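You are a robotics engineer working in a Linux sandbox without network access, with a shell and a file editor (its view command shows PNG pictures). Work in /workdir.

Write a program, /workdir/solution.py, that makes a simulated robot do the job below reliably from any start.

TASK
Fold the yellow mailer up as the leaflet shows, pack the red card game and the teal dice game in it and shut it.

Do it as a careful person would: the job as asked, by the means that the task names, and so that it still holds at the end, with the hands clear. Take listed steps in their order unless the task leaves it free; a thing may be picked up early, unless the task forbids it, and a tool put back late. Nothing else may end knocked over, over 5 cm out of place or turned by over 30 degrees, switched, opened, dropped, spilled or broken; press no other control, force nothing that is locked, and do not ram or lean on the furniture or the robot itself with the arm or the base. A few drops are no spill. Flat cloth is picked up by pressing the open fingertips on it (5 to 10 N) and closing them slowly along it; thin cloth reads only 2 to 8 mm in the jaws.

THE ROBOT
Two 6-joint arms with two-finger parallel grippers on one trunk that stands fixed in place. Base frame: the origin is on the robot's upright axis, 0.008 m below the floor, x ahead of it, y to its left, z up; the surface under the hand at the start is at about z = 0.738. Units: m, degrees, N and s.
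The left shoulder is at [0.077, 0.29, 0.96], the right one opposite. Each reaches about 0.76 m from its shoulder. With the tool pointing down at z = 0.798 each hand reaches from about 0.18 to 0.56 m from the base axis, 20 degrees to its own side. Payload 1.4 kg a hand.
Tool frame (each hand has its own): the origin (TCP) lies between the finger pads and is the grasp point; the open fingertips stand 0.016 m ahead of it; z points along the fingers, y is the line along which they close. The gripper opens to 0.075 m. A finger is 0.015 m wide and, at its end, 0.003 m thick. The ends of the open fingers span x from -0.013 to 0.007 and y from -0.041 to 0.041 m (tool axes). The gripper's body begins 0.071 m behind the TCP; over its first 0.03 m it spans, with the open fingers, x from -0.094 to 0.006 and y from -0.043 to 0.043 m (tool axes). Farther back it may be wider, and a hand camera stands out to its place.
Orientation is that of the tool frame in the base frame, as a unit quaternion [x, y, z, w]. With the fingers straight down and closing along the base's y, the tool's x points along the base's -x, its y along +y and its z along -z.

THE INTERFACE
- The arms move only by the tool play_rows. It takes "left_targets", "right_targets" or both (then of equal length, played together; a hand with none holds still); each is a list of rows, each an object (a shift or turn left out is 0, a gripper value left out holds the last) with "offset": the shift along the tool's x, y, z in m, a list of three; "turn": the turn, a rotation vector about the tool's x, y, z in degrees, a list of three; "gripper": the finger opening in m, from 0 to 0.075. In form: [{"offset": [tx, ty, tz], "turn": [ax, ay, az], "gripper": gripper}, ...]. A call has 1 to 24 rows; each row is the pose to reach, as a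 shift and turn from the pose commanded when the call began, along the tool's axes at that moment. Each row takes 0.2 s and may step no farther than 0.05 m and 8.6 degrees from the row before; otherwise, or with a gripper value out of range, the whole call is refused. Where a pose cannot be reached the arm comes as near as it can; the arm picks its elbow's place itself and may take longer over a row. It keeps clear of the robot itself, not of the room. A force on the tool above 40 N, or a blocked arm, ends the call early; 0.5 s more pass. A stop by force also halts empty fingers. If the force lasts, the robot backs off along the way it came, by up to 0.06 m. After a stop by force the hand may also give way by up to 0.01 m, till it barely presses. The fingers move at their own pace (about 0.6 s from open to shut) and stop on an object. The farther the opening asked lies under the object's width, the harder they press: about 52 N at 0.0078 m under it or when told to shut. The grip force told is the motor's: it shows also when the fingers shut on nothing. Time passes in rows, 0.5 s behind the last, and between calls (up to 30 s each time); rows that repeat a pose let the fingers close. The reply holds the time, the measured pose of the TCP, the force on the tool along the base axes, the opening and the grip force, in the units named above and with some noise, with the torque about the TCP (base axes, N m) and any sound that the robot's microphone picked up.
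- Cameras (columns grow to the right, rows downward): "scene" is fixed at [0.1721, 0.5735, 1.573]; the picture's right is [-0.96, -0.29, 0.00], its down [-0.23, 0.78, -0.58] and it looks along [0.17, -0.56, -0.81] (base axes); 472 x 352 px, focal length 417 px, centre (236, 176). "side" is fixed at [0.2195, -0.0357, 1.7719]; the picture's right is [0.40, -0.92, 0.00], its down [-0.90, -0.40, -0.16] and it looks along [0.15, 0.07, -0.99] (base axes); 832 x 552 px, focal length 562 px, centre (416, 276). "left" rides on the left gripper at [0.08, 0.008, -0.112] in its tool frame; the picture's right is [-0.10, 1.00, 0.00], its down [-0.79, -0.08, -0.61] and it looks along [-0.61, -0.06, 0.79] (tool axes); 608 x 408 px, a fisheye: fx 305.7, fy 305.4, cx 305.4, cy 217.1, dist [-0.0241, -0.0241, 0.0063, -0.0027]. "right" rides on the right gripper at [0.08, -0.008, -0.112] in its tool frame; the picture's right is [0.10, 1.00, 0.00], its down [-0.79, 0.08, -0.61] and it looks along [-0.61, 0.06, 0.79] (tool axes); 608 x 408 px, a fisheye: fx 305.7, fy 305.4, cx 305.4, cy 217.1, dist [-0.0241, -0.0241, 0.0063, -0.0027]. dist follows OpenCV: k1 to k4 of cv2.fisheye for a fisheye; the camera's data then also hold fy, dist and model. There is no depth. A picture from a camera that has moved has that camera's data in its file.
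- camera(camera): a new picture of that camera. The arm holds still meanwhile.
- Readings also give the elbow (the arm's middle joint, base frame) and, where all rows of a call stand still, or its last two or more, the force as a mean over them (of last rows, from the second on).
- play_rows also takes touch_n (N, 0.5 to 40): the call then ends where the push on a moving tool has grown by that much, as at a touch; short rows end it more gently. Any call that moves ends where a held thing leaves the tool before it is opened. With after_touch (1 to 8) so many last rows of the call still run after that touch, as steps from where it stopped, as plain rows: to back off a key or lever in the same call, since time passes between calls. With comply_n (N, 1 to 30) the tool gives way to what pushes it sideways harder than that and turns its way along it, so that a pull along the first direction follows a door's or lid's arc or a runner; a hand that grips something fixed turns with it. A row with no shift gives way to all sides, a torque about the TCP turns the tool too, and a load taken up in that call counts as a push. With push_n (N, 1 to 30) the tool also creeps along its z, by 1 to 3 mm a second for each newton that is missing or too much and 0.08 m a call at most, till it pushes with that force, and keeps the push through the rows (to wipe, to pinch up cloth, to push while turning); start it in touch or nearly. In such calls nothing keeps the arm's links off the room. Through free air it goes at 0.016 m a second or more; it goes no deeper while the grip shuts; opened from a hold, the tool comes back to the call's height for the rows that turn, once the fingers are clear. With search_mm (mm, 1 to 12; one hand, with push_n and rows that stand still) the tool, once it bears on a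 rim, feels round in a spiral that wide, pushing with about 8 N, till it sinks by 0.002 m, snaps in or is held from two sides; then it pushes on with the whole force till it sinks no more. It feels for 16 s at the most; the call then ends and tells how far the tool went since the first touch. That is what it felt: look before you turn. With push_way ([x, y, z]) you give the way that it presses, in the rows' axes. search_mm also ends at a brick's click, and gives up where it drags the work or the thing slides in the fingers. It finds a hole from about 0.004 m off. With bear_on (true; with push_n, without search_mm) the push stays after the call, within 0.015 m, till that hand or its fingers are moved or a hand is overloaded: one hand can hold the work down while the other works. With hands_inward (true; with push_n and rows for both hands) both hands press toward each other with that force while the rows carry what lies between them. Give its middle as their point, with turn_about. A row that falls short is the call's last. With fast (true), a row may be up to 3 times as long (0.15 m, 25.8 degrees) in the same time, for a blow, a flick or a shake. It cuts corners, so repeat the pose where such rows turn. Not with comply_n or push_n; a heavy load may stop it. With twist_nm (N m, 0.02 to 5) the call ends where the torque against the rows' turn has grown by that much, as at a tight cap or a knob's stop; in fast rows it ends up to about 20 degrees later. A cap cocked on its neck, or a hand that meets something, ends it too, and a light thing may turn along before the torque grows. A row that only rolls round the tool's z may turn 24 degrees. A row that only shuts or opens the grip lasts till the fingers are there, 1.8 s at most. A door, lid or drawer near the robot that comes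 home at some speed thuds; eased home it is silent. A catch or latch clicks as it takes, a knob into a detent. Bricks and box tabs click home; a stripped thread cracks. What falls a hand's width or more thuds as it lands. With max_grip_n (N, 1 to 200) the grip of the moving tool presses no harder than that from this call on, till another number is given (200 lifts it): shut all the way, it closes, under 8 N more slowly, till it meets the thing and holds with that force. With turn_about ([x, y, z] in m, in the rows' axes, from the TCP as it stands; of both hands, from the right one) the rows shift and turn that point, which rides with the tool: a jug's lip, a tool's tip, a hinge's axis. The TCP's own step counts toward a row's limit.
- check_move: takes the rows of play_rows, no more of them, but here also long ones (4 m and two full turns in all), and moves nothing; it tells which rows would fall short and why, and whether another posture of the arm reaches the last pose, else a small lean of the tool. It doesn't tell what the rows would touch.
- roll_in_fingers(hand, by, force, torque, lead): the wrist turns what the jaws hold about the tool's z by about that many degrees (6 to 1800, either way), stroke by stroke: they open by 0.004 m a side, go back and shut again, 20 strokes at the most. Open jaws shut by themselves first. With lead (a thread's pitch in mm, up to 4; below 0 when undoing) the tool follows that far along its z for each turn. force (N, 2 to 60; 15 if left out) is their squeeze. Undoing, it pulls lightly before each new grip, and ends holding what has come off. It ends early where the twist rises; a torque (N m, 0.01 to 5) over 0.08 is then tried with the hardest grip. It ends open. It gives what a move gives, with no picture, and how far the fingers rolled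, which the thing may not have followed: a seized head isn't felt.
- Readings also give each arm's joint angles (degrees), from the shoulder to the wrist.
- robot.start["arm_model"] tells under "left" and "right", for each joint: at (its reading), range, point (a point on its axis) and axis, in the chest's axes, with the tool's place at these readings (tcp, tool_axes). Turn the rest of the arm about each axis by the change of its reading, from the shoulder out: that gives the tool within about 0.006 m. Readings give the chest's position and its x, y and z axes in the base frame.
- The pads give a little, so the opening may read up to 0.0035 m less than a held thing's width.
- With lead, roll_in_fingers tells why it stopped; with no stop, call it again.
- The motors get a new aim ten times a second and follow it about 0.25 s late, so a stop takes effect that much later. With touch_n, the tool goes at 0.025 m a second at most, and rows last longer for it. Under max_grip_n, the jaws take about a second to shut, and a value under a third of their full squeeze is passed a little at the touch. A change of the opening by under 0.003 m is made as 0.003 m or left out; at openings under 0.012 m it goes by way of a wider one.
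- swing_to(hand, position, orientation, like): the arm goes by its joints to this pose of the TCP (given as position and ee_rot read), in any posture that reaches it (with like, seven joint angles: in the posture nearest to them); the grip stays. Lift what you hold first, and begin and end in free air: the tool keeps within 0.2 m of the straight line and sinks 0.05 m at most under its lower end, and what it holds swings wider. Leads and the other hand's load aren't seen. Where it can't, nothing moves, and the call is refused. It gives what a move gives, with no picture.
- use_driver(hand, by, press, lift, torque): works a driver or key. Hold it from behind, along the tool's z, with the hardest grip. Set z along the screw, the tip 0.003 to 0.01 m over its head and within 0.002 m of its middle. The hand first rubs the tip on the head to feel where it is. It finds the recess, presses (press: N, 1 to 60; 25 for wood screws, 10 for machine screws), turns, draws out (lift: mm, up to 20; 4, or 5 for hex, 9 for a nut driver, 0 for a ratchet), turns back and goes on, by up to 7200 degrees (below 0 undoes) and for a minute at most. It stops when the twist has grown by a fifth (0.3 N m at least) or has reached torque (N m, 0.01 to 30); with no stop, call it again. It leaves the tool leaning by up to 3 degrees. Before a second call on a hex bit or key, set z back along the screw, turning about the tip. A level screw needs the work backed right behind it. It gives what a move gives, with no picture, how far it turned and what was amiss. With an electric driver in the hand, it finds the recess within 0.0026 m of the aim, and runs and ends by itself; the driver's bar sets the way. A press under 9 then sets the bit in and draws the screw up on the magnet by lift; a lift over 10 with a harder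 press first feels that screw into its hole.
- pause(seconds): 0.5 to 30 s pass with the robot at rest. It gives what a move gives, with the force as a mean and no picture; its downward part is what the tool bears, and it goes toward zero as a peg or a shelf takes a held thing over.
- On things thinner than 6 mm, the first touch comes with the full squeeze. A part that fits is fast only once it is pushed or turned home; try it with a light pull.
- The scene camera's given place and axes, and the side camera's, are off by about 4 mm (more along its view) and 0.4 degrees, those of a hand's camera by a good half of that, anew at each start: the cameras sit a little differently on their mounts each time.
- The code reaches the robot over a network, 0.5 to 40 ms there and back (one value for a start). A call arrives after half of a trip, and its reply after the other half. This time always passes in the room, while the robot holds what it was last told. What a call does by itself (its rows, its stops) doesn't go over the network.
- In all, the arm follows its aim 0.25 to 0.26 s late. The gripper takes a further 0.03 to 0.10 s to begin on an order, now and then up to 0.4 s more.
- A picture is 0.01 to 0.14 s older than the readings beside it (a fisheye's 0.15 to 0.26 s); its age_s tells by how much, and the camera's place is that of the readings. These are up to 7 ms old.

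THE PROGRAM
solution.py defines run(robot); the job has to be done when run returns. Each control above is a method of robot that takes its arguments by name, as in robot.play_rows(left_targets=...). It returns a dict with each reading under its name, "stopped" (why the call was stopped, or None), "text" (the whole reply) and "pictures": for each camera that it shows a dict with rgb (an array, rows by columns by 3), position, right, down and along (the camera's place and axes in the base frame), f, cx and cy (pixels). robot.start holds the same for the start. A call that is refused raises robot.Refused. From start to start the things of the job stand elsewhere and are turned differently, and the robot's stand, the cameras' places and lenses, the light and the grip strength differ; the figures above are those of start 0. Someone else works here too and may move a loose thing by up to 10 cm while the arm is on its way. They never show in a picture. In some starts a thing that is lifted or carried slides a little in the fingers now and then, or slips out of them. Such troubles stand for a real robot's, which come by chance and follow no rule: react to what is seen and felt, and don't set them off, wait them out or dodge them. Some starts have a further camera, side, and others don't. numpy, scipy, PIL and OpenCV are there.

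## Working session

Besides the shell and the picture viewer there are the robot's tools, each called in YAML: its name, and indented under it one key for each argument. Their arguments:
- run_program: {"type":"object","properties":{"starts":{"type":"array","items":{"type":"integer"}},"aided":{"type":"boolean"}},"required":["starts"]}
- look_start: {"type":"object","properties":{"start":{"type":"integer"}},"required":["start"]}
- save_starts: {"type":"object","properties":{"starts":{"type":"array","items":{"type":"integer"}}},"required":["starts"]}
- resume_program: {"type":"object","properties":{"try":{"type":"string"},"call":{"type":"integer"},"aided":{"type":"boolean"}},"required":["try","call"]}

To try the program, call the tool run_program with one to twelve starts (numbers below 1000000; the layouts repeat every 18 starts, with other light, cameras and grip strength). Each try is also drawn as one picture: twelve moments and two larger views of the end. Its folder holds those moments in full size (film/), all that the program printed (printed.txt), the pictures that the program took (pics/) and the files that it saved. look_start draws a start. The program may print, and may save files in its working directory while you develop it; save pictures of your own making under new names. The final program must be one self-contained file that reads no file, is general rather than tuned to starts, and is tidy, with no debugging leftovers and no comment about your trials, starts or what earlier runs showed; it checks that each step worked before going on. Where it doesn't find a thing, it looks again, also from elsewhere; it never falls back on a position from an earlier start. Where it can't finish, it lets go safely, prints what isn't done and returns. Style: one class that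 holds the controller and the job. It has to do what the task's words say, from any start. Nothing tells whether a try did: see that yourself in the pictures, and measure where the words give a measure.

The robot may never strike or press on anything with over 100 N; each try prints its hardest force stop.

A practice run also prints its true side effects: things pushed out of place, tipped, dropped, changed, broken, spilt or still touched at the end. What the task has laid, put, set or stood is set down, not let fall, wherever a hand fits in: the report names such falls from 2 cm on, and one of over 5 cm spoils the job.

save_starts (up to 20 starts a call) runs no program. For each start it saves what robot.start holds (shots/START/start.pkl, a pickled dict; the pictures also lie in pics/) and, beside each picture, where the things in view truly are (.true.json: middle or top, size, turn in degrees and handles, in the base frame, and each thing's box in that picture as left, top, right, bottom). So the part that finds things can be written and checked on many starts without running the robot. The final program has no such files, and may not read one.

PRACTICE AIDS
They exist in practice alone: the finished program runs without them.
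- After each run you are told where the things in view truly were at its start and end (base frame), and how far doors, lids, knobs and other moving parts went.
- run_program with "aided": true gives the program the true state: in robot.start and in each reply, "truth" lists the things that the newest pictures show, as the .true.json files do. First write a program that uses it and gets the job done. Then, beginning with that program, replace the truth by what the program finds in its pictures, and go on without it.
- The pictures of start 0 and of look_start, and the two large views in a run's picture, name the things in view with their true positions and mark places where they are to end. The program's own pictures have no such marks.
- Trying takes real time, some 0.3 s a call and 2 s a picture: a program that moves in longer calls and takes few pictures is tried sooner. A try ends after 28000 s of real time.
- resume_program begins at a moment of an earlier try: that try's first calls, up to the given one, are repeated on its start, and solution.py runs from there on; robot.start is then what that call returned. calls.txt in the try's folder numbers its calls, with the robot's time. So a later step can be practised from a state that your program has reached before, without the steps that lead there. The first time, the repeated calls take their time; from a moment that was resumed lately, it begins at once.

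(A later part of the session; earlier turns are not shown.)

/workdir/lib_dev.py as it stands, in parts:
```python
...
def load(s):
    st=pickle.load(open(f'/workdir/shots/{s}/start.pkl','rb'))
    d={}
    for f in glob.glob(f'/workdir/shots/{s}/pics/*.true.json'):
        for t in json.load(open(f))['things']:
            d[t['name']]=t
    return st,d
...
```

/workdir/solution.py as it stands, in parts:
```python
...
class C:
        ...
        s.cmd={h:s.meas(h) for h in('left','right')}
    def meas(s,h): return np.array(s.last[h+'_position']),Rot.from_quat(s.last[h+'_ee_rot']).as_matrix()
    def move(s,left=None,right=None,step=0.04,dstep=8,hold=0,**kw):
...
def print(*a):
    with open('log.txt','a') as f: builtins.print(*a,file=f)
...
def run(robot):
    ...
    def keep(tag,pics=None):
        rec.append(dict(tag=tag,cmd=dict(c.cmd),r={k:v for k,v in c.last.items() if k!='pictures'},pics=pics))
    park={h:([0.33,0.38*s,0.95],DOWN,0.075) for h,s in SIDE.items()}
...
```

View /workdir/v/m.png

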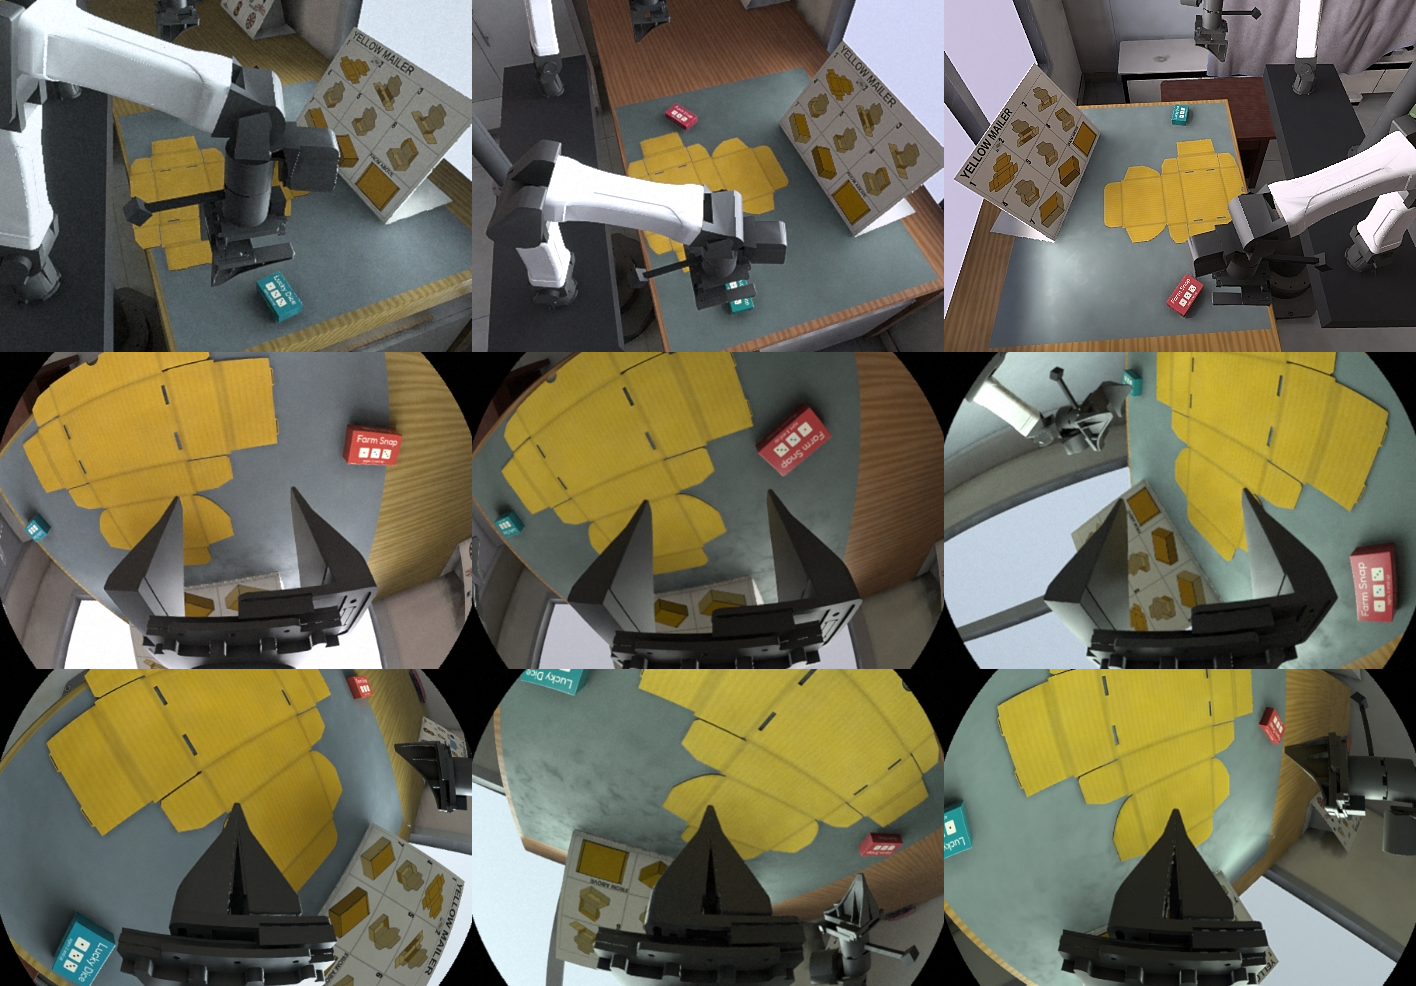

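```bash
mkdir -p /workdir/src && cd /workdir && cat > src/p1_head.py <<'E'
"""Fold a roll-end mailer from its flat blank, pack two games into it and shut it.

Lengths are in mm and angles in degrees. The mailer's frame sits on the table under the middle of
its floor: u runs toward the lid, v to the left, w up. A waypoint of a hand is written for the left
hand and mirrored for the right one, so that positive v always means the hand's own side.
"""
import cv2
import numpy as np
from scipy.ndimage import map_coordinates
from scipy.optimize import least_squares
from scipy.spatial.transform import Rotation

X, Y, Z = np.eye(3)
LEFT, RIGHT = 1, -1
HAND = {LEFT: 'left', RIGHT: 'right'}
DOWN = np.diag([-1.0, 1.0, -1.0])
FINGERTIP = 16.0
OPEN = 75.0
JOINT_RANGE = np.array([[-148, -88, 2, -88, 2, -118], [173, 118, 175, 88, 178, 118]], float)
JOINT_LAG = np.array([0.25, 0.82, 0.47, 0.44, 0.53, 0.43])
TABLE_GUESS = 730.0

# Errors of an arm: six joint offsets, shift of its base, sag of shoulder and wrist, seat of its camera.
ARM_ERROR = np.r_[np.zeros(9), 1.2, 8.5, np.zeros(6)]
ARM_SPREAD = np.r_[1.5, 1.5, 1.5, 3, 3, 3, 12, 6, 6, 1.0, 3.0, 3, 3, 3, 0.3, 0.3, 0.3]

CARD = 3.0
HALF_DEPTH, HALF_WIDTH, HEIGHT = 64.0, 93.5, 60.5
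EAR_HINGE, EAR_TIP, SIDE_TIP, WING_HINGE, LID_LENGTH = 90.0, 148.5, 215.0, 82.0, 125.5


def both_sides(half):
    return half + [(u, -v) for u, v in reversed(half)]


def blank_panels():
    """Each panel of the flat blank: its parent, a point of its crease, the way it extends, its outline."""
    panels = {
        'floor': (None, (0, 0), (1, 0), both_sides([(-64, 93.5), (64, 93.5)])),
        'front': ('floor', (-64, 0), (-1, 0), both_sides([(-64, 90), (-123, 90), (-123, 10), (-114, 4)])),
        'back': ('floor', (64, 0), (1, 0), both_sides([(64, 90), (123.5, 90)])),
        'lid': ('back', (123.5, 0), (1, 0), both_sides([(123.5, 82), (249, 82)])),
        'tuck': ('lid', (249, 0), (1, 0), both_sides([(249, 78), (281, 78), (295, 72), (301, 58)])),
    }
    ear = [(67, 90), (67, 144), (71, 148.5), (106, 148.5), (119, 123), (121, 90)]
    tab = [(62, 159), (59.5, 215), (46, 215), (45, 218), (23, 218), (22, 215)]
    wing = [(126, 82), (128, 92), (133, 101), (142, 110), (156, 120), (178, 131.5), (225, 131.5), (241.5, 82)]
    for side in HAND:
        for name, parent, crease, outline in (
                ('outer', 'floor', 93.5, [(-66, 93.5), (66, 93.5), (66, 152.5), (-66, 152.5)]),
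                ('top', ('outer', side), 152.5, [(-62, 152.5), (62, 152.5), (62, 159), (-62, 159)]),
                ('inner', ('top', side), 159, tab + [(-u, v) for u, v in reversed(tab)]),
                ('front ear', 'front', 90, [(-u, v) for u, v in ear]),
                ('back ear', 'back', 90, ear),
                ('wing', 'lid', 82, wing)):
            panels[name, side] = (parent, (0, side * crease), (0, side), [(u, side * v) for u, v in outline])
    return panels


PANELS = blank_panels()
NAMES = list(PANELS)
# The mailer's state is x, y, table height, yaw and then the fold angle of each panel; FOLD indexes these.
FOLD = {name: 3 + i for i, name in enumerate(NAMES) if i}


def blank_chart():
    """Which panel lies at each half millimetre of the flat blank (-1 for none)."""
    chart = np.full((1280, 1280), -1, np.int32)
    for i, (_, _, _, outline) in enumerate(PANELS.values()):
        cv2.fillPoly(chart, [np.round(np.array(outline)[:, ::-1] * 2 + 640).astype(np.int32)], i)
    return chart


def blank_rims(spacing=5.0):
    """Samples along the rims of all panels: panel number, place and outward direction in the flat blank."""
    samples = []
    for i, (_, _, _, outline) in enumerate(PANELS.values()):
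        corners = np.c_[outline, np.full(len(outline), CARD / 2)]
        following = np.roll(corners, -1, 0)
        winding = np.sign(np.cross(corners, following)[:, 2].sum())
        for a, b in zip(corners, following):
            count = int(np.linalg.norm(b - a) / spacing)
            outward = winding * np.cross(unit(b - a), Z)
            samples += [(i, a + (b - a) * (k + 0.5) / count, outward) for k in range(count)]
    return [np.array(column) for column in zip(*samples)]


def hangs_on(name, crease):
    return name == crease or (name is not None and hangs_on(PANELS[name][0], crease))


def unit(vector):
    return vector / (np.linalg.norm(vector, axis=-1, keepdims=True) + 1e-12)


def turn(axis, angle=1.0):
    return cv2.Rodrigues(np.radians(angle) * np.asarray(axis, float))[0]


def pose(axes=np.eye(3), origin=(0, 0, 0)):
    matrix = np.eye(4)
    matrix[:3, :3], matrix[:3, 3] = axes, origin
    return matrix


def carry(matrix, points):
    return np.asarray(points, float) @ matrix[:3, :3].T + matrix[:3, 3]


def nudged(matrix, change):
    """The pose shifted by change[:3] and turned about its own origin by change[3:], along the base axes."""
    return pose(turn(change[3:]) @ matrix[:3, :3], matrix[:3, 3] + change[:3])


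def difference(a, b):
    return np.r_[a[:3, 3] - b[:3, 3], Rotation.from_matrix(a[:3, :3] @ b[:3, :3].T).as_rotvec(degrees=True)]


def polar(radius, angle):
    return radius * np.cos(np.radians(angle)), radius * np.sin(np.radians(angle))


CHART = blank_chart()
RIM_PANEL, RIM_PLACE, RIM_OUTWARD = blank_rims()
MOVED_BY = np.array([[hangs_on(name, crease) for crease in NAMES] for name in NAMES])


def mailer_frame(state):
    return pose(turn(Z, state[3]), state[:3])


def panel_poses(state):
    """The pose that takes each panel from the flat blank to the base frame, and its crease's point and axis."""
    poses, pivots, axes = [mailer_frame(state)], [state[:3]], [Z]
    for name in NAMES[1:]:
        parent, point, way, _ = PANELS[name]
        above, pivot, axis = poses[NAMES.index(parent)], np.r_[point, CARD / 2], np.r_[way[1], -way[0], 0]
        bend = turn(axis, state[FOLD[name]])
        poses.append(above @ pose(bend, pivot - bend @ pivot))
        pivots.append(carry(above, pivot))
        axes.append(above[:3, :3] @ axis)
    return np.array(poses), np.array(pivots), np.array(axes)


def first_hit(poses, eye, rays):
    """For each ray from the eye, the nearest panel that it meets (-1 for none) and how far away."""
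    start = np.einsum('pji,pj->pi', poses[:, :3, :3], eye - poses[:, :3, 3])[:, None]
    way = rays @ poses[:, :3, :3]
    reach = (CARD / 2 - start[..., 2]) / (way[..., 2] + 1e-12)
    cell = np.clip((start[..., :2] + reach[..., None] * way[..., :2]) * 2 + 640.5, 0, 1279).astype(int)
    met = (CHART[cell[..., 0], cell[..., 1]] == np.arange(len(poses))[:, None]) & (reach > 0)
    reach = np.where(met, reach, 1e6)
    return np.where(met.any(0), reach.argmin(0), -1), reach.min(0)


def arm_chain(side, joints):
    """The tool's pose at these joint angles, and the places of shoulder, elbow and both wrist joints."""
    axes = turn(Z, -side * joints[0])
    places = [np.array([60.0, 300.0 * side, 960.0]) + axes @ [20, 0, 0]]
    for angle, link in ((joints[1], [0, 0, 264]), (joints[2] - 90, [245, 0, 60]), (joints[3], [74, 0, 0])):
        axes = axes @ turn(Y, angle)
        places.append(places[-1] + axes @ link)
    axes = axes @ turn(Z, side * (joints[4] - 90)) @ turn(X, -side * joints[5]) @ turn(Y, 90)
    return pose(axes, places[-1] + axes @ [44, 0, 166.4]), places


def arm_joints(side, tool):
    """The joint angles that put the tool at this pose, whatever their ranges."""
    axes = tool[:3, :3]
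    wrist = carry(tool, [-44, 0, -166.4]) - [60, 300 * side, 960]
    heading = np.degrees(np.arctan2(wrist[1], wrist[0]))
    plane = turn(Z, heading)
    along = plane.T @ axes[:, 2]
    yaw, pitch = np.degrees([np.arcsin(np.clip(along[1], -1, 1)), np.arctan2(-along[2], along[0])])
    hand = plane @ turn(Y, pitch)
    rest = (hand @ turn(Z, yaw)).T @ axes @ turn(Y, -90)
    out, _, up = plane.T @ (wrist - hand @ [74, 0, 0]) - [20, 0, 0]
    upper, fore, span = 264.0, np.hypot(245, 60), np.hypot(out, up)
    lift = np.arccos(np.clip((upper ** 2 + span ** 2 - fore ** 2) / (2 * upper * span), -1, 1))
    bend = np.arccos(np.clip((upper ** 2 + fore ** 2 - span ** 2) / (2 * upper * fore), -1, 1))
    shoulder = 90 - np.degrees(np.arctan2(up, out) + lift)
    elbow = 180 - np.degrees(bend - np.arctan2(60, 245))
    roll = np.degrees(np.arctan2(rest[2, 1], rest[1, 1]))
    return np.array([-side * heading, shoulder, elbow, pitch - shoulder - elbow + 90, 90 + side * yaw, -side * roll])


def joint_errors(joints, error):
    """How far each joint truly stands beyond its reading: an offset, and sag under the hand's weight."""
    upper, fore, hand = np.radians(np.cumsum(joints[1:4]) - [0, 90, 90])
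    overhang = (0.074 + 0.03 * np.sin(np.radians(joints[4]))) * np.cos(hand)
    stretch = 0.264 * np.sin(upper) + 0.25 * np.cos(fore) + overhang
    return error[:6] + [0, error[9] * (stretch - 0.35), 0, error[10] * (overhang - 0.05), 0, 0]


def true_tool(side, joints, error):
    return pose(origin=error[6:9]) @ arm_chain(side, joints + joint_errors(joints, error))[0]


def joints_for(side, tool, error):
    """The readings at which the tool truly has this pose."""
    true = arm_joints(side, pose(origin=-error[6:9]) @ tool)
    return true - joint_errors(true - error[:6], error)


def hand_parts(side, gap):
    """The corners of the convex parts of a hand in its tool frame: fingers, rail, motor and camera."""
    def block(xs, ys, zs):
        return np.array([(x, y, z) for x in xs for y in ys for z in zs], float)

    levels = ((16, -5, 3), (-6, -27, 6.5), (-45, -92, 20), (-58, -92, 22))
    parts = [np.vstack([block((6, back), (jaw * gap / 2, jaw * (gap / 2 + thick)), [z]) for z, back, thick in pair])
             for jaw in (1, -1) for pair in zip(levels, levels[1:])]
    return parts + [block((-94, 6), (-43, 43), (-58, -80)), block((-72, -16), (-28, 28), (-80, -195)),
                    block((64, 98), (side * 7 - 17, side * 7 + 17), (-104, -136))]


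def project(view, points):
    """The pixels (column, row) at which a camera sees these points of the base frame."""
    lens = view['lens']
    x, y, z = np.moveaxis((points - view['pose'][:3, 3]) @ view['pose'][:3, :3], -1, 0)
    if lens.get('model') == 'fisheye':
        radius = np.hypot(x, y) + 1e-9
        angle = np.minimum(np.arctan2(radius, z), 1.5)
        scale = angle * np.polyval(np.r_[np.asarray(lens['dist'])[::-1], 1], angle ** 2) / radius
    else:
        scale = 1 / np.maximum(z, 1.0)
    return np.stack([lens['cx'] + lens['f'] * scale * x, lens['cy'] + lens.get('fy', lens['f']) * scale * y], -1)


def sample(image, pixels, outside=0.0):
    return map_coordinates(image, [pixels[..., 1], pixels[..., 0]], order=1, cval=outside)


def ramp(value, low, high):
    return np.clip((value - low) / (high - low), 0, 1)


def at(u, v, w, tilt=0.0, pitch=0.0, yaw=0.0, gap=0.0, finger=0.0):
    """A waypoint: where a fingertip is in the mailer's frame, and how the hand is held.

    tilt leans the hand out to its own side, pitch leans it back toward the robot, and yaw swings its
    camera from the robot's side outward. finger picks the pad that is meant: +1 the outer one (the far
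    one at yaw 90), -1 the other one, 0 the middle between them.
    """
    return np.array([u, v, w, tilt, pitch, yaw, gap, finger], float)


def tool_at(side, frame, point):
    u, v, w, tilt, pitch, yaw, gap, finger = point
    axes = turn(X, -side * tilt) @ turn(Y, -pitch) @ turn(Z, -side * yaw) @ DOWN
    return frame @ pose(axes, [u, side * v, w] - axes @ [0, side * finger * gap / 2, FINGERTIP])


def waypoint_of(side, frame, tool, gap, finger=0.0):
    local = np.linalg.inv(frame) @ tool
    u, v, w = carry(local, [0, side * finger * gap / 2, FINGERTIP])
    tilt, pitch, yaw = Rotation.from_matrix(local[:3, :3] @ DOWN).as_euler('XYZ', degrees=True)
    return at(u, side * v, w, -side * tilt, -pitch, -side * yaw, gap, finger)


E
cat > src/p2_ctl.py <<'E'
class MailerJob:
    """Controller, perception and the steps of the job."""

    def __init__(self, robot):
        self.robot = robot
        self.reading = robot.start
        self.error = {side: ARM_ERROR.copy() for side in HAND}
        self.lag = {side: np.array([-JOINT_LAG, JOINT_LAG]) for side in HAND}
        self.heading = {side: np.zeros(6) for side in HAND}
        self.command = {side: self.read_tool(side) for side in HAND}
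        self.aim = {side: self.read_joints(side) for side in HAND}
        self.gap = {side: OPEN for side in HAND}
        self.state = np.r_[0, 0, TABLE_GUESS, np.zeros(len(NAMES))]

    # ---- Readings and motion

    @property
    def frame(self):
        return mailer_frame(self.state)

    def read_tool(self, side):
        axes = Rotation.from_quat(self.reading[HAND[side] + '_ee_rot']).as_matrix()
        return pose(axes, 1000 * np.asarray(self.reading[HAND[side] + '_position']))

    def read_joints(self, side):
        return arm_joints(side, self.read_tool(side))

    def read_gap(self, side):
        return 1000 * self.reading[HAND[side] + '_width']

    def tool(self, side):
        return true_tool(side, self.read_joints(side), self.error[side])

    def where(self, side, finger=0.0):
        """The waypoint at which a hand truly is."""
        return waypoint_of(side, self.frame, self.tool(side), self.read_gap(side), finger)

    def target(self, side, finger=0.0):
        """The waypoint to which a hand was last sent."""
        tool = true_tool(side, self.aim[side], self.error[side])
        return waypoint_of(side, self.frame, tool, self.gap[side], finger)

    def swing(self, side, point):
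        """Go to a waypoint in free air by an absolute command, after which the commanded pose is known."""
        self.aim[side] = joints_for(side, tool_at(side, self.frame, point), self.error[side])
        tool = self.command[side] = arm_chain(side, self.aim[side])[0]
        self.heading[side] = np.zeros(6)
        self.reading = self.robot.swing_to(hand=HAND[side], position=(tool[:3, 3] / 1000).tolist(),
                                           orientation=Rotation.from_matrix(tool[:3, :3]).as_quat().tolist())

    def go(self, paths, step=25.0, **options):
        """Lead the hands through equally many waypoints each, by at most step mm a row."""
        paths = {side: np.array([self.target(side, path[0][7]), *path]) for side, path in paths.items()}
        rows = {side: [] for side in paths}
        for leg in np.diff(list(paths.values()), axis=1).swapaxes(0, 1):
            length = np.linalg.norm(leg[:, :3], axis=1) + np.abs(leg[:, 6]) / 2
            count = int(max(length.max() / step, np.linalg.norm(leg[:, 3:6], axis=1).max() / 6)) + 1
            for change, (side, path) in zip(leg, paths.items()):
                start = rows[side][-1] if rows[side] else path[0]
                rows[side] += [start + change * (k + 1) / count for k in range(count)]
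        plan = {side: [self.lead(side, joints_for(side, tool_at(side, self.frame, row), self.error[side]), row[6])
                       for row in rows[side]] for side in rows}
        return self.play(plan, **options)

    def lead(self, side, joints, gap):
        """The command for these joint readings: each joint is sent on by what its friction holds it back."""
        joints = np.clip(joints, JOINT_RANGE[0] + [2, 2, 18, 2, 3, 2], JOINT_RANGE[1] - 2)
        self.heading[side] = np.clip(self.heading[side] + (joints - self.aim[side]) / 0.12, -1, 1)
        self.aim[side], self.gap[side] = joints, gap
        share = (self.heading[side] + 1) / 2
        return arm_chain(side, joints + (1 - share) * self.lag[side][0] + share * self.lag[side][1])[0], gap

    def play(self, plan, **options):
        """Send lists of (pose, gap) to the arms; False if the robot ended the move early."""
        rows = {side: [(self.command[side], None)] for side in plan}
        for entries in zip(*plan.values()):
            steps = [difference(tool, rows[side][-1][0]) for side, (tool, _) in zip(plan, entries)]
            count = int(max(max(np.linalg.norm(s[:3]) / 48, np.linalg.norm(s[3:]) / 8.4) for s in steps)) + 1
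            for side, step, (_, gap) in zip(plan, steps, entries):
                start = rows[side][-1][0]
                rows[side] += [(nudged(start, step * (k + 1) / count), gap) for k in range(count)]
        for first in range(1, max(map(len, rows.values())), 24):
            targets = {}
            for side in plan:
                back = np.linalg.inv(self.command[side])
                steps = [(difference(back @ tool, np.eye(4)), gap) for tool, gap in rows[side][first:first + 24]]
                targets[HAND[side] + '_targets'] = [
                    {'offset': (s[:3] / 1000).tolist(), 'turn': s[3:].tolist(),
                     'gripper': float(np.clip(gap, 0, OPEN)) / 1000} for s, gap in steps]
                self.command[side] = rows[side][first + len(steps) - 1][0]
            self.reading = self.robot.play_rows(**targets, **options)
            if self.reading['stopped'] or 'out of reach' in self.reading['text']:
                for side in plan:
                    self.command[side], self.aim[side] = self.read_tool(side), self.read_joints(side)
                    self.heading[side] = np.zeros(6)
                return False
        return True

    def learn_lag(self, side, trust):
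        """After a move through free air, note by how much each joint has stayed behind its command."""
        behind = np.clip(arm_joints(side, self.command[side]) - self.read_joints(side), -2.5, 2.5)
        for way, lag in zip((-1, 1), self.lag[side]):
            lag += trust * (behind - lag) * (way * self.heading[side] > 0.9)

    def settle(self, *sides, within=1.2):
        """In free air, creep up on the last waypoint until the fingertips are there."""
        for _ in range(3):
            plan = {}
            for side in sides:
                if np.linalg.norm((self.where(side) - self.target(side))[:3]) > within:
                    self.learn_lag(side, 0.8)
                    missing = self.aim[side] - self.read_joints(side)
                    self.heading[side] = np.where(np.abs(missing) > 0.08, np.sign(missing), self.heading[side])
                    plan[side] = [self.lead(side, self.aim[side], self.gap[side])]
            if not plan:
                break
            self.play(plan)

E
cat > src/p3_vis.py <<'E'
    # ---- Seeing the mailer

    def shoot(self, side):
        """A picture from a hand camera, with its corrected pose, its yellow parts and the robot masked out."""
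        lens = self.robot.camera(camera=HAND[side])['pictures'][HAND[side]]
        given = pose(np.c_[lens['right'], lens['down'], lens['along']], 1000 * np.asarray(lens['position']))
        given[:3, :3] = Rotation.from_matrix(given[:3, :3]).as_matrix()
        mount = np.linalg.inv(self.read_tool(side)) @ given
        view = {'lens': lens, 'mount': mount, 'joints': self.read_joints(side),
                'pose': self.tool(side) @ nudged(mount, self.error[side][11:])}
        red, green, blue = cv2.split(cv2.GaussianBlur(lens['rgb'].astype(np.float32), (0, 0), 0.8) + 4)
        view['colours'] = red, green, blue
        view['yellow'] = ramp(1 - blue / green, 0.4, 0.52) * ramp(green / red, 0.55, 0.63)
        view['chroma'] = green - blue
        view['shade'] = np.log(red + green)
        view['hidden'] = self.robot_mask(view, side)
        return view

    def robot_mask(self, view, owner):
        """Where the hands and the other arm stand in a hand camera's picture, or its lens shows nothing."""
        lens = view['lens']
        mask = np.ones(lens['rgb'].shape[:2], np.uint8)
        cv2.circle(mask, (int(lens['cx']), int(lens['cy'])), int(0.94 * lens['f']), 0, -1)
        for side in HAND:
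            parts = hand_parts(side, self.read_gap(side))
            parts = [carry(self.tool(side), part) for part in (parts[:-1] if side == owner else parts)]
            if side != owner:
                joints = arm_chain(side, self.read_joints(side))[1]
                joints.append(joints[-1] + 85 * unit((joints[-1] - joints[0]) * [1, 1, 0]))
                around = 52 * np.r_[np.eye(3), -np.eye(3)]
                parts += [np.r_[a + around, b + around] for a, b in zip(joints, joints[1:])]
            for part in parts:
                points = (part[:, None] + part[None]).reshape(-1, 3) / 2
                points = points[unit(points - view['pose'][:3, 3]) @ view['pose'][:3, 2] > 0.1]
                if len(points):
                    cv2.fillConvexPoly(mask, cv2.convexHull(project(view, points).astype(np.int32)), 1)
        return cv2.dilate(mask, np.ones((17, 17), np.uint8)).astype(np.float32)

    @staticmethod
    def visible_rims(view, poses, chosen=slice(None)):
        """The samples of the panels' rims that should show as edges in a view."""
        panel, eye = RIM_PANEL[chosen], view['pose'][:3, 3]
        axes = poses[panel, :3, :3]
        place = np.einsum('nij,nj->ni', axes, RIM_PLACE[chosen]) + poses[panel, :3, 3]
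        outward, face = np.einsum('nij,nj->ni', axes, RIM_OUTWARD[chosen]), axes[:, :, 2]
        across = unit(np.cross(place - eye, np.cross(face, outward)))
        across *= np.sign((across * outward).sum(1, keepdims=True))
        distance = np.linalg.norm(place - eye, axis=1)
        inner, inner_reach = first_hit(poses, eye, unit(place - 2 * across - eye))
        outer, outer_reach = first_hit(poses, eye, unit(place + 3.5 * across - eye))
        parallel = np.abs((poses[outer, :3, 2] * face).sum(1)) > 0.9
        keep = (inner == panel) & ((outer < 0) | (~parallel & (outer_reach > distance - 8)))
        place = place + across * np.abs((across * face).sum(1, keepdims=True)) * CARD / 2
        pixel = project(view, place)
        keep &= sample(view['hidden'], pixel, 1.0) < 0.5
        place, across, pixel = place[keep], across[keep], pixel[keep]
        along = unit(project(view, place + np.cross(face, outward)[keep]) - pixel)
        normal = along[:, ::-1] * [1, -1]
        scale = ((project(view, place + across) - pixel) * normal).sum(1)
        return {'panel': panel[keep], 'place': place, 'across': across, 'pixel': pixel, 'scale': np.abs(scale),
                'normal': normal * np.sign(scale)[:, None], 'outline': outer[keep] < 0}

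    @staticmethod
    def edge_strength(view, rims, span):
        """How much like the expected edge the picture looks at each half pixel across each rim sample."""
        offsets = np.arange(-span - 3, span + 3.1, 0.5)
        pixels = rims['pixel'][:, None] + offsets[:, None] * rims['normal'][:, None]
        yellow, chroma, shade = (sample(view[key], pixels) for key in ('yellow', 'chroma', 'shade'))
        seen = sample(view['hidden'], pixels, 1.0) < 0.5
        inside, outside = yellow[:, :-12], yellow[:, 12:]
        drop = (chroma[:, 3:-9] - chroma[:, 9:-3]) / (np.maximum(chroma, 0).max(1, keepdims=True) + 10)
        outline = np.maximum(drop, 0) * inside * (1 - outside)
        inner = np.tanh(5 * np.abs(shade[:, 3:-9] - shade[:, 9:-3])) * inside * outside
        return offsets[6:-6], np.where(rims['outline'][:, None], outline, inner) * seen[:, :-12] * seen[:, 12:]

    def align(self, views, state, spread, slack, spans):
        """Fit the mailer's state, and the views' poses, to the edges in the pictures.

        spread and slack say how far the state and a view's pose may be off; spans are the pixels searched
        in each pass. Gives the state, and for each view its fitted pose, that pose's weight and the rims.
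        """
        free = np.flatnonzero(spread)
        prior = 1 / np.r_[spread[free], np.tile(slack, len(views))] ** 2
        change, fitted, results = np.zeros(len(prior)), state.copy(), []
        for span in spans:
            poses, pivots, axes = panel_poses(fitted)
            rows, misses, weights, results = [], [], [], []
            for k, view in enumerate(views):
                own = slice(len(free) + 6 * k, len(free) + 6 * k + 6)
                view = dict(view, pose=nudged(view['pose'], change[own]))
                rims = self.visible_rims(view, poses)
                offsets, strength = self.edge_strength(view, rims, span)
                best = (strength * np.exp(-0.5 * (offsets / span) ** 2)).argmax(1)
                near = strength ** 2 * (np.abs(offsets - offsets[best][:, None]) < 1.1) + 1e-12
                rims['miss'] = near @ offsets / near.sum(1)
                rims['found'] = strength[np.arange(len(best)), best] > 0.25
                push = rims['across'] * rims['scale'][:, None]
                swings = np.radians(np.einsum('npi,ni->np', np.cross(axes, rims['place'][:, None] - pivots), push))
                row = np.zeros((len(push), len(prior)))
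                row[:, :len(free)] = np.c_[push, swings * MOVED_BY[rims['panel']]][:, free]
                row[:, own] = -np.c_[push, np.radians(np.cross(rims['place'] - view['pose'][:3, 3], push))]
                rows.append(row)
                misses.append(rims['miss'])
                weights.append(rims['found'] * np.where(rims['outline'], 0.5, 0.1))
                results.append({'own': own, 'rims': rims})
            rows, misses, weights = np.vstack(rows), np.concatenate(misses), np.concatenate(weights)
            step = np.zeros(len(prior))
            for width in span * np.array([0.6, 0.4, 0.25, 0.25]):
                weighted = rows.T * weights / (1 + ((misses - rows @ step) / width) ** 2) ** 2 * min(1, 5 / span)
                step = np.linalg.solve(weighted @ rows + np.diag(prior), weighted @ misses - prior * change)
            change += step
            fitted[free] = state[free] + change[:len(free)]
            for view, result in zip(views, results):
                own = result['own']
                result.update(pose=nudged(view['pose'], change[own]), weight=weighted[own] @ rows[:, own])
        return fitted, results

    @staticmethod
    def agreement(results, panels=None, within=1.5):
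        """The share of the expected edge samples that lie on an edge in the pictures, and their number."""
        hits = []
        for rims in (result['rims'] for result in results):
            counted = rims['outline'] if panels is None else np.isin(rims['panel'], [NAMES.index(p) for p in panels])
            hits += list((rims['found'] & (np.abs(rims['miss']) < within))[counted])
        return sum(hits) / max(len(hits), 1), sum(hits)

    def search_table(self, views, state):
        """Place the mailer, folded as in state, where the pictures show yellow over the table."""
        cell = 6.0
        grid = np.stack(np.meshgrid(np.arange(-200, 1000, cell), np.arange(-750, 750, cell), [state[2]],
                                    indexing='ij'), -1)[:, :, 0]
        evidence = np.zeros(grid.shape[:2], np.float32)
        for view in views:
            pixels = project(view, grid)
            evidence += (2 * sample(view['yellow'], pixels) - 1) * (sample(view['hidden'], pixels, 1.0) < 0.5)
        patch = np.stack(np.meshgrid(*[np.arange(-52, 53) * cell] * 2, [0.0], indexing='ij'), -1)[:, :, 0]
        best, found = -np.inf, state.copy()
        for yaw in range(-180, 180, 3):
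            flat = np.clip(patch @ turn(Z, yaw) * 2 + 640, 0, 1279).astype(int)
            shape = (CHART[flat[..., 0], flat[..., 1]] >= 0).astype(np.float32)
            _, score, _, (column, row) = cv2.minMaxLoc(cv2.matchTemplate(evidence, shape, cv2.TM_CCORR))
            if score > best:
                best, found[:3], found[3] = score, grid[row + 52, column + 52], yaw
        return found

    def sight_blank(self, view):
        """The camera's pose as the flat blank's outline tells it, or None if that outline isn't seen."""
        _, results = self.align([view], self.state, np.zeros(len(self.state)), np.r_[25, 25, 25, 5, 5, 5],
                                (45, 45, 35, 25, 18, 12, 8, 5, 3, 3))
        share, count = self.agreement(results)
        if share < 0.6 or count < 70:
            return None
        floor = np.diag([0.7, 0.7, 0.7, 0.17, 0.17, 0.17]) ** 2
        doubt = np.linalg.inv(results[0]['weight'] + 1e-6 * np.eye(6)) + floor
        return {'joints': view['joints'], 'mount': view['mount'], 'weight': np.linalg.cholesky(np.linalg.inv(doubt)).T,
                'seen': np.linalg.inv(self.frame) @ results[0]['pose']}

    def fit_arms(self, sightings):
        """Find both arms' errors and the blank's place from the cameras' poses over the blank."""
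        def unpack(x):
            return {side: ARM_ERROR + part * ARM_SPREAD for side, part in zip(HAND, np.split(x[4:], 2))}

        def misfit(x):
            error, frame, out = unpack(x), mailer_frame(x), [x[4:]]
            for side, one in sightings:
                camera = true_tool(side, one['joints'], error[side]) @ nudged(one['mount'], error[side][11:])
                out.append(one['weight'] @ difference(camera, frame @ one['seen']))
            return np.concatenate(out)

        start = np.concatenate([self.state[:4]] + [(self.error[side] - ARM_ERROR) / ARM_SPREAD for side in HAND])
        result = least_squares(misfit, start, loss='soft_l1', f_scale=2.0, max_nfev=12)
        self.state[:4], self.error = result.x[:4], unpack(result.x)
        return np.sqrt(np.mean(result.fun[len(start) - 4:].reshape(-1, 6) ** 2, axis=1))

E
cat > src/p4_job.py <<'E'
    # ---- The job

    def find_blank(self):
        """Look down on the table from one place after another until the flat blank is found."""
        for side in HAND:
            self.swing(side, at(390, 150, 250, tilt=10, gap=OPEN))
        for ahead, across in ((390, 0), (450, 0), (390, 110), (390, -110)):
            self.state[:4] = 0, 0, TABLE_GUESS, 0
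            self.go({side: [at(ahead, 140 + side * across, 230, tilt=15, pitch=15, gap=OPEN)] for side in HAND})
            views = {side: self.shoot(side) for side in HAND}
            self.state = self.search_table(views.values(), self.state)
            sightings = [(side, self.sight_blank(view)) for side, view in views.items()]
            if all(one for _, one in sightings):
                self.fit_arms(sightings)
                return sightings
        raise RuntimeError('the flat mailer was not found')

    def calibrate(self):
        """View the flat blank from several sides to learn where each hand truly is."""
        for _ in range(3):
            sightings = self.find_blank()
            centre = [np.clip(self.state[0], 310, 390), np.clip(self.state[1], -70, 70), self.state[2]]
            for point in (at(130, 130, 110, 5, 20, 0, OPEN), at(60, 110, 100, 45, 25, -25, OPEN),
                          at(20, 140, 90, 10, 5, 65, OPEN), at(90, 110, 110, 60, 5, 75, OPEN),
                          at(10, 120, 70, 35, 15, 30, OPEN), at(110, 140, 80, 30, 0, -20, OPEN)):
                self.go({side: [waypoint_of(side, self.frame, tool_at(side, pose(origin=centre), point), OPEN)]
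                         for side in HAND})
                for side in HAND:
                    self.learn_lag(side, 0.3)
                    sightings.append((side, self.sight_blank(self.shoot(side))))
            sightings = [(side, one) for side, one in sightings if one]
            misfit = self.fit_arms(sightings)
            if len(sightings) >= 12 and misfit.max() < 4:
                return
        raise RuntimeError('the hands could not be calibrated on the blank')

E
cat > src/dev.py <<'E'

import pickle, base64, builtins, time, traceback, zlib
np.set_printoptions(suppress=True, precision=1, linewidth=200)
AB={'right outer wall':('outer',-1),'right wall top':('top',-1),'right inner wall':('inner',-1),'left outer wall':('outer',1),'left wall top':('top',1),'left inner wall':('inner',1),'front wall':'front','back wall':'back','left front ear':('front ear',1),'right front ear':('front ear',-1),'left back ear':('back ear',1),'right back ear':('back ear',-1),'lid':'lid','left lid wing':('wing',1),'right lid wing':('wing',-1),'tuck flap':'tuck'}
def short(n): return n if isinstance(n,str) else ('L' if n[1]>0 else 'R')+''.join(w[0] for w in n[0].split())
def log(*a):
    with open('log.txt','a') as f: builtins.print(*a,file=f)
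def true_angles(r): return {AB[t['name'][14:]]:t['now'] for t in r.get('truth',[]) if 'now' in t and t['name'][14:] in AB}
def true_thing(r,n): return next((t for t in r.get('truth',[]) if t['name']==n),None)
class Counted:
    def __init__(s,robot,n=0): s.r=robot; s.n=n; s.start=robot.start; s.Refused=robot.Refused; s.last=robot.start
    def __getattr__(s,k):
        def f(**kw):
            s.n+=1; o=s.last=getattr(s.r,k)(**kw)
            if o.get('stopped'): log('  STOP',s.n,o['stopped'])
            for key in o:
                if not any(w in key for w in('position','ee_rot','force','moment','width','joint','elbow','chest','time','text','stopped','pictures','truth')): log('  KEY',s.n,key,str(o[key])[:150])
            return o
        return f
class Dev(MailerJob):
    KEEP=None
    def __init__(s,robot,saved=None):
        MailerJob.__init__(s,Counted(robot)); s.shots=[]; s.marks={}; s.tag=''
        if saved:
            d=pickle.loads(zlib.decompress(base64.b64decode(saved))); s.robot.n=d.pop('n'); s.__dict__.update(d)
    def mark(s,name):
        d={k:v for k,v in s.__dict__.items() if k not in('robot','reading','shots','marks','views')}; d['n']=s.robot.n
        s.marks[name]=(s.robot.n,base64.b64encode(zlib.compress(pickle.dumps(d)))); pickle.dump(s.marks,open('marks.pkl','wb')); s.tag=name
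        log('== MARK',name,'call',s.robot.n,'t',s.reading['time'],s.truth())
    def truth(s):
        r=s.robot.last; m=true_thing(r,'yellow mailer')
        o=f"M{np.array(m['centre'])*1000} {m['yaw']+90:.0f} t{m['tilt']} " if m else ''
        return o+' '.join(f'{short(k)}={true_angles(r)[k]:.0f}' for k in NAMES if k in true_angles(r) and abs(true_angles(r)[k])>=.5)
    def note(s,tag,*sides,finger=0):
        log(tag,*[f"{HAND[h][0]}{s.where(h,finger)[:3]} e{(s.where(h,finger)-s.target(h,finger))[:3]} g{s.read_gap(h):.1f}" for h in sides],s.truth())
    def shoot(s,side):
        v=MailerJob.shoot(s,side)
        s.shots.append(dict(side=side,tag=s.tag,n=s.robot.n,lens=v['lens'],reading={k:x for k,x in s.reading.items() if k not in('pictures','text')},truth=s.robot.last.get('truth'),state=s.state.copy(),error={k:x.copy() for k,x in s.error.items()}))
        return v
    def fit_arms(s,x):
        t=time.process_time(); m=MailerJob.fit_arms(s,x); log('fit',m,s.state[:4],'cpu %.1f'%(time.process_time()-t))
        if len(x)>2: log('  L',s.error[1],'\n  R',s.error[-1])
        return m
    def steps(s,side,path,tag='',**kw):
        for p in path:
            s.go({side:[p]},**kw); s.note(f'  {tag}',side,finger=p[7])
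def run(robot):
    j=Dev(robot,SAVED)
    try: experiment(j)
    except Exception: log(traceback.format_exc())
    log('END t',j.reading['time'],'calls',j.robot.n,j.truth())
    pickle.dump(j.shots,open('shots.pkl','wb'))
E
cat > build.py <<'E'
"""build.py exp.py [try mark]  -> solution.py (dev);  build.py final"""
import sys,glob,pickle
core=''.join(open(f).read() for f in sorted(glob.glob('/workdir/src/p*.py')))
open('/workdir/core.py','w').write(core+open('/workdir/src/dev.py').read())
if len(sys.argv)>1 and sys.argv[1]=='final':
    open('/workdir/solution.py','w').write(core.rstrip()+'\n\n\ndef run(robot):\n    MailerJob(robot).run()\n')
elif len(sys.argv)>1:
    saved=None
    if len(sys.argv)>2:
        n,saved=pickle.load(open(f'/workdir/runs/{sys.argv[2]}/marks.pkl','rb'))[sys.argv[3]]; print('resume',sys.argv[2],'call',n)
    open('/workdir/solution.py','w').write(core+open('/workdir/src/dev.py').read()+f'SAVED={saved!r}\n'+open(sys.argv[1]).read())
E
cat > offl.py <<'E'
"""offline helpers: replay saved shots, fake robot with reach/clearance checks"""
from core import *
import core
class Fake:
    Refused=RuntimeError
    def __init__(s,reading=None,lens=None): s.start=reading; s.lens=lens
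    def camera(s,camera): return {'pictures':{camera:s.lens}}
def replay(sh):
    j=MailerJob(Fake(sh['reading'],sh['lens'])); j.state=sh['state'].copy(); j.error=sh['error']
    return j,j.shoot(sh['side'])
def draw(view,state,res=None,scale=1):
    im=np.ascontiguousarray(view['lens']['rgb'][...,::-1]).copy(); im[view['hidden']>.5]=im[view['hidden']>.5]*.7+(40,0,0)
    im=cv2.resize(im,None,fx=scale,fy=scale,interpolation=cv2.INTER_CUBIC)
    r=res['rims'] if res else MailerJob.visible_rims(view,panel_poses(state)[0])
    for i,p in enumerate(r['pixel']):
        ok=res is None or (r['found'][i] and abs(r['miss'][i])<2)
        cv2.circle(im,tuple(((p+.5)*scale).astype(int).tolist()),1,((0,255,0) if r['outline'][i] else (255,0,0)) if ok else (0,0,255),-1)
    return im
def sheet(ims,cols,name='v/m.png',scale=1):
    ims=list(ims); ims+=[ims[0]*0]*(-len(ims)%cols)
    o=np.vstack([np.hstack(ims[i:i+cols]) for i in range(0,len(ims),cols)]); cv2.imwrite('/workdir/'+name,cv2.resize(o,None,fx=scale,fy=scale,interpolation=cv2.INTER_AREA))
E
cat > t1.py <<'E'
from offl import *
ims=[]
for s in (16,13,1):
    rec=pickle.load(open(f'runs/011_start{s}/rec.pkl','rb')); S=[]
    j=MailerJob(Fake(rec[1]['r']))
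    for i,e in enumerate(rec[1:9]):
        j.reading=e['r']; V={}
        for side,h in HAND.items(): j.robot.lens=e['pics'][h]; V[side]=j.shoot(side)
        if i==0: t=time.time(); j.state=j.search_table(V.values(),j.state); print(j.state[:4],true_thing(e['r'],'yellow mailer'),time.time()-t)
        t=time.time()
        for side in V:
            o=j.sight_blank(V[side])
            if o: S.append((side,o))
            else: print('fail',i,side)
            if i==7: ims.append(draw(V[side],j.state))
        t1=time.time()
        if i in(0,6): print(j.fit_arms(S),j.state[:4],t1-t,time.time()-t1)
    print(j.error)
sheet(ims,2)
E
python build.py && python t1.py
```

```text
[328. -24. 730.   0.] {'name': 'yellow mailer', 'centre': [0.316, -0.016, 0.735], 'size': [0.186, 0.128, 0.003], 'yaw': -90.0, 'tilt': 0, 'foot_top_z': [0.733, 0.736]} 0.06572628021240234
[0.1 0.1] [326.2 -22.1 729.9  -0.3] 0.09948086738586426 0.09848237037658691
[1.  0.4 0.9 1.1 1.1 0.6 0.9 1.1 0.7 1.1 1.  0.6 1.1 0.8] [307.1 -13.8 733.5   0.6] 0.08367919921875 0.7783150672912598
{1: array([-0. , -0.4,  0. ,  2.8,  2.3,  3.3, -6.2,  0.1,  0.8,  0.6,  9.9,  0.4,  2.4, -2.4, -0. ,  0.1, -0.1]), -1: array([-0.8, -0.1,  0.5,  2.9, -2.1, -1.8,  6.2, -0.1, -0.8,  0.9,  6.5,  0.3, -0.6,  2. , -0.4, -0.2, -0. ])}
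[364. -78. 730.   9.] {'name': 'yellow mailer', 'centre': [0.353, -0.056, 0.729], 'size': [0.186, 0.128, 0.003], 'yaw': -84.0, 'tilt': 0, 'foot_top_z': [0.727, 0.73]} 0.07151412963867188
[1.9 0.3] [363.8 -77.5 730.    8.1] 0.10652780532836914 0.08101177215576172
[1.  1.  0.8 0.9 1.9 0.4 0.9 0.5 3.3 0.7 0.9 0.3 1.5 0.3] [363.  -74.8 729.8   4.5] 0.08927297592163086 0.7073826789855957
{1: array([  1.3,   0.9,  -2.5,   4.6,   0.9,  -2.5,  24.3, -11.6,  -3.9,   1.5,   7.6,   3.8,   1.1,   4.2,   0. ,  -0.2,   0. ]), -1: array([ -2.3,  -0.3,   1. ,  -0.7,  -1.9,  -0.6,   5.7, -12.2,   5.1,   1.2,   7.5,   1.3,  -0.5,   0.1,  -0.1,  -0. ,   0. ])}
[412.  30. 730.   9.] {'name': 'yellow mailer', 'centre': [0.399, 0.039, 0.741], 'size': [0.186, 0.128, 0.003], 'yaw': -83.0, 'tilt': 0, 'foot_top_z': [0.74, 0.743]} 0.06536221504211426
[0.6 0.1] [411.9  30.3 730.2   8.1] 0.09866189956665039 0.08101844787597656
[0.8 0.9 0.8 0.8 1.  0.5 0.9 0.6 0.7 0.6 0.4 0.6 1.2 0.3] [408.6  34.8 736.6   6.6] 0.10982894897460938 0.7987291812896729
{1: array([ 0.1,  0. ,  0. ,  0.6,  0.4, -2.4, 11.8, -4.5, -3.2,  1.2,  8.7,  1.1,  0.5,  4.2,  0.1, -0.2,  0. ]), -1: array([-1.3, -0.1,  0.4, -0.1, -1.3,  1.4,  4.6, -0.5, -2.6,  1. ,  7.8,  1.4,  2.2, -0.7, -0.2,  0.2, -0. ])}
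```

View /workdir/v/m.png

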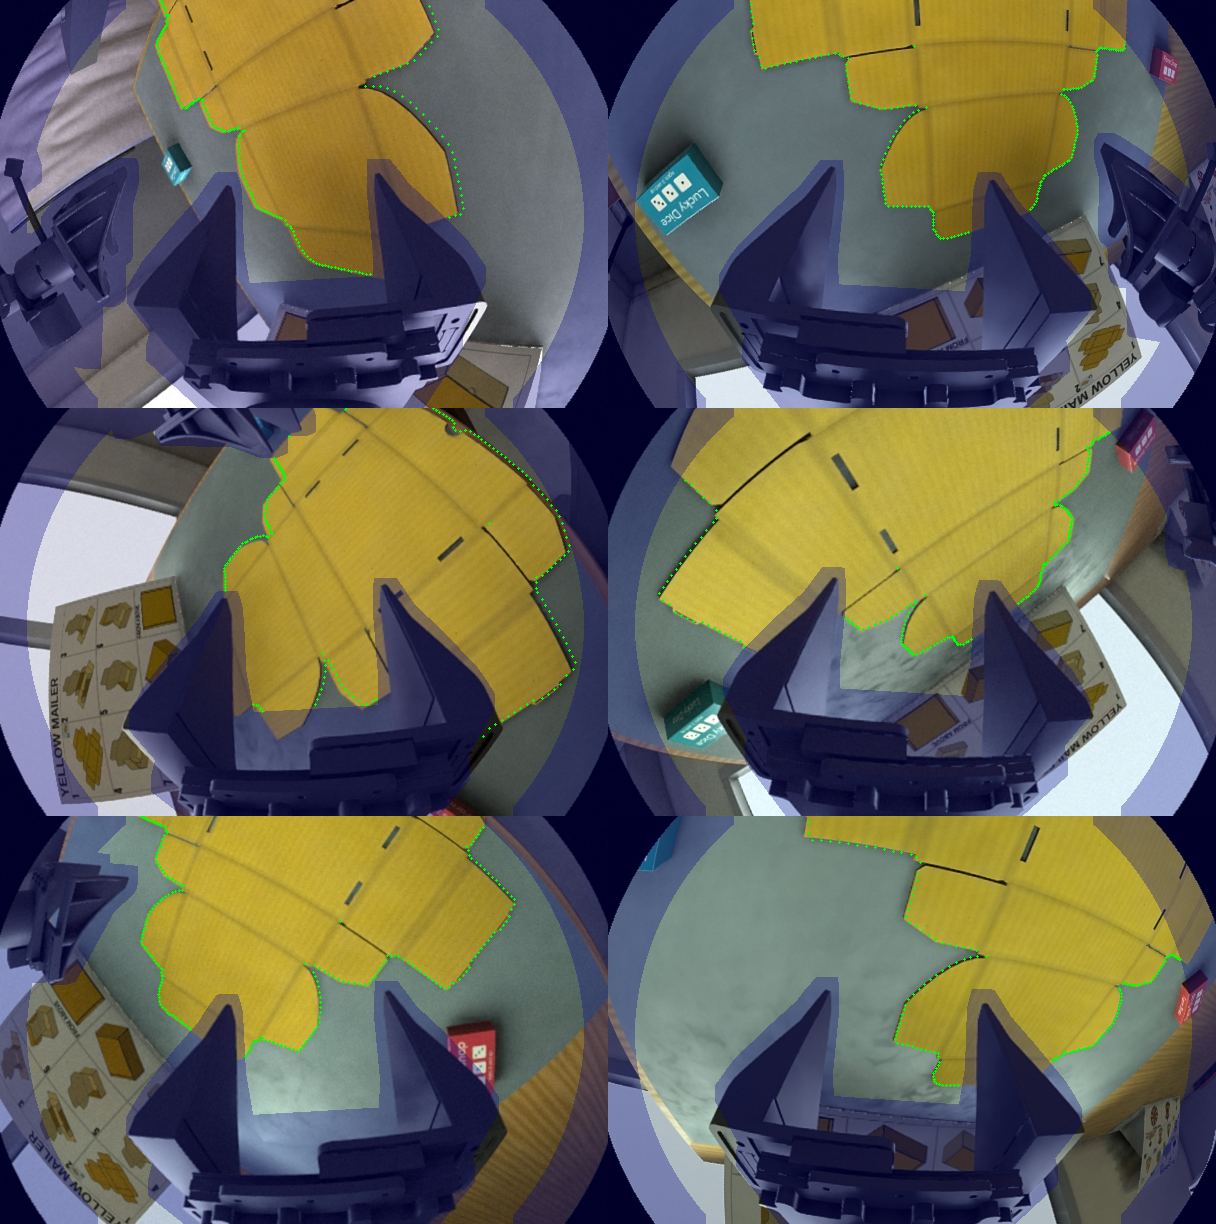

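```bash
cd /workdir && python - <<'E'
import re
s=open('src/p3_vis.py').read()
s=s.replace("place = place + across * np.abs((across * face).sum(1, keepdims=True)) * CARD / 2","place = place + face * np.sign(((eye - place) * face).sum(1, keepdims=True)) * CARD / 2")
s=s.replace("result = least_squares(misfit, start, loss='soft_l1', f_scale=2.0, max_nfev=12)","result = least_squares(misfit, start, method='lm', ftol=1e-4)")
open('src/p3_vis.py','w').write(s)
E
python build.py && sed -i 's/if i in(0,6)/if i in(0,6,21)/; s/rec\[1:9\]/rec[1:]/; s/print(j.state\[:4\],true_thing(e\[.r.\],.yellow mailer.),time.time()-t)/print(true_thing(e["r"],"yellow mailer")["centre"])/' t1.py && python t1.py
```

```text
[0.316, -0.016, 0.735]
[0. 0.] [306.5 -12.3 728.5  -0.4] 0.11320948600769043 0.053121328353881836
[0.9 0.5 0.8 1.  0.2 0.6 0.7 1.1 0.7 0.8 0.8 0.8 0.6 1. ] [305.9 -14.1 733.4   0.6] 0.0916757583618164 0.32111454010009766
[0.8 0.6 0.9 0.9 0.6 0.8 0.6 1.1 0.5 1.  0.9 0.8 1.1 1.3 1.2 0.6 0.7 0.5 0.6 1.3 0.7 0.9 0.5 0.6 1.2 0.7 0.6 0.8 0.7 0.5 0.8 1.  0.9 0.6 1.4 0.8 0.8 0.5 0.6 0.5 0.7 0.9 0.5 0.9] [303.5 -13.4 735.1   0.7] 0.10334014892578125 0.7533581256866455
{1: array([ 0.1, -0.3,  0. ,  2.9,  2.4,  3.5, -4.6, -0.7,  0.5,  0.9,  9.7,  5.7,  3.4, -4.9,  0. , -0.2, -0.1]), -1: array([-0.5, -0.5,  0.9,  2.9, -2. , -1.7,  4.6,  0.7, -0.5,  1.5,  6.2, -0.3, -0.4,  1.8, -0.3, -0.3, -0. ])}
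[0.353, -0.056, 0.729]
[0. 0.] [349.  -51.2 730.9   7.1] 0.1120460033416748 0.05164361000061035
[0.9 0.8 0.9 0.8 1.9 0.4 1.1 0.6 2.4 0.6 1.1 0.4 1.7 0.4] [350.8 -51.9 728.8   6.3] 0.10058093070983887 0.3156123161315918
[0.6 0.7 0.8 0.8 1.7 0.9 1.1 0.6 4.3 0.7 0.5 0.3 1.6 0.6 1.3 0.8 1.  1.1 1.  0.8 1.2 1.  1.6 0.6 0.5 0.9 1.  0.6 1.2 1.  1.  1.  1.7 0.6 1.1 0.6 0.6 0.7 1.1 0.5 0.6 0.5 1.2 1.1] [348.3 -51.9 728.4   6.3] 0.1047813892364502 1.0045359134674072
{1: array([-0.5,  0.5, -1.1,  3.7,  1. , -2.7,  0.3, -1.4, -2.7,  1.4,  7.7,  2.8,  2.4,  3.1, -0. , -0.1, -0. ]), -1: array([-0.3, -0.5,  1. , -0.3, -1.9, -0.4, -0.3,  1.4,  2.7,  1.7,  7.8,  2. , -1. ,  0.5,  0.1, -0.2,  0. ])}
[0.399, 0.039, 0.741]
[0. 0.] [401.4  41.1 739.8   7.5] 0.1047515869140625 0.05468106269836426
[0.6 0.6 0.8 0.3 0.5 0.5 0.7 0.5 0.5 0.5 0.5 0.7 0.9 0.5] [399.3  42.5 738.9   7.2] 0.11991763114929199 0.3297004699707031
[0.7 1.  0.8 0.4 0.8 1.  0.4 0.6 0.7 0.7 0.9 0.8 1.  0.5 0.7 0.9 0.8 0.8 0.6 1.  0.9 0.9 0.6 1.  0.7 1.  1.1 0.9 1.  0.5 0.6 0.7 1.  1.1 0.5 0.8 0.6 0.8 1.3 0.3 0.8 0.8 0.6 1.2] [397.6  42.5 739.8   7. ] 0.11096405982971191 0.9965481758117676
{1: array([-0.5, -0. , -0.4,  1.3,  0.3, -2.7, -0.7, -2.7, -0.5,  1.4,  9.3,  1.6,  0.1,  3.6, -0.2, -0.2,  0. ]), -1: array([-0.5, -0.4,  0.7,  0. , -1.3,  1.6,  0.7,  2.7,  0.5,  1.3,  7. ,  3.5,  1.9, -0.2, -0.1, -0. , -0. ])}
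```

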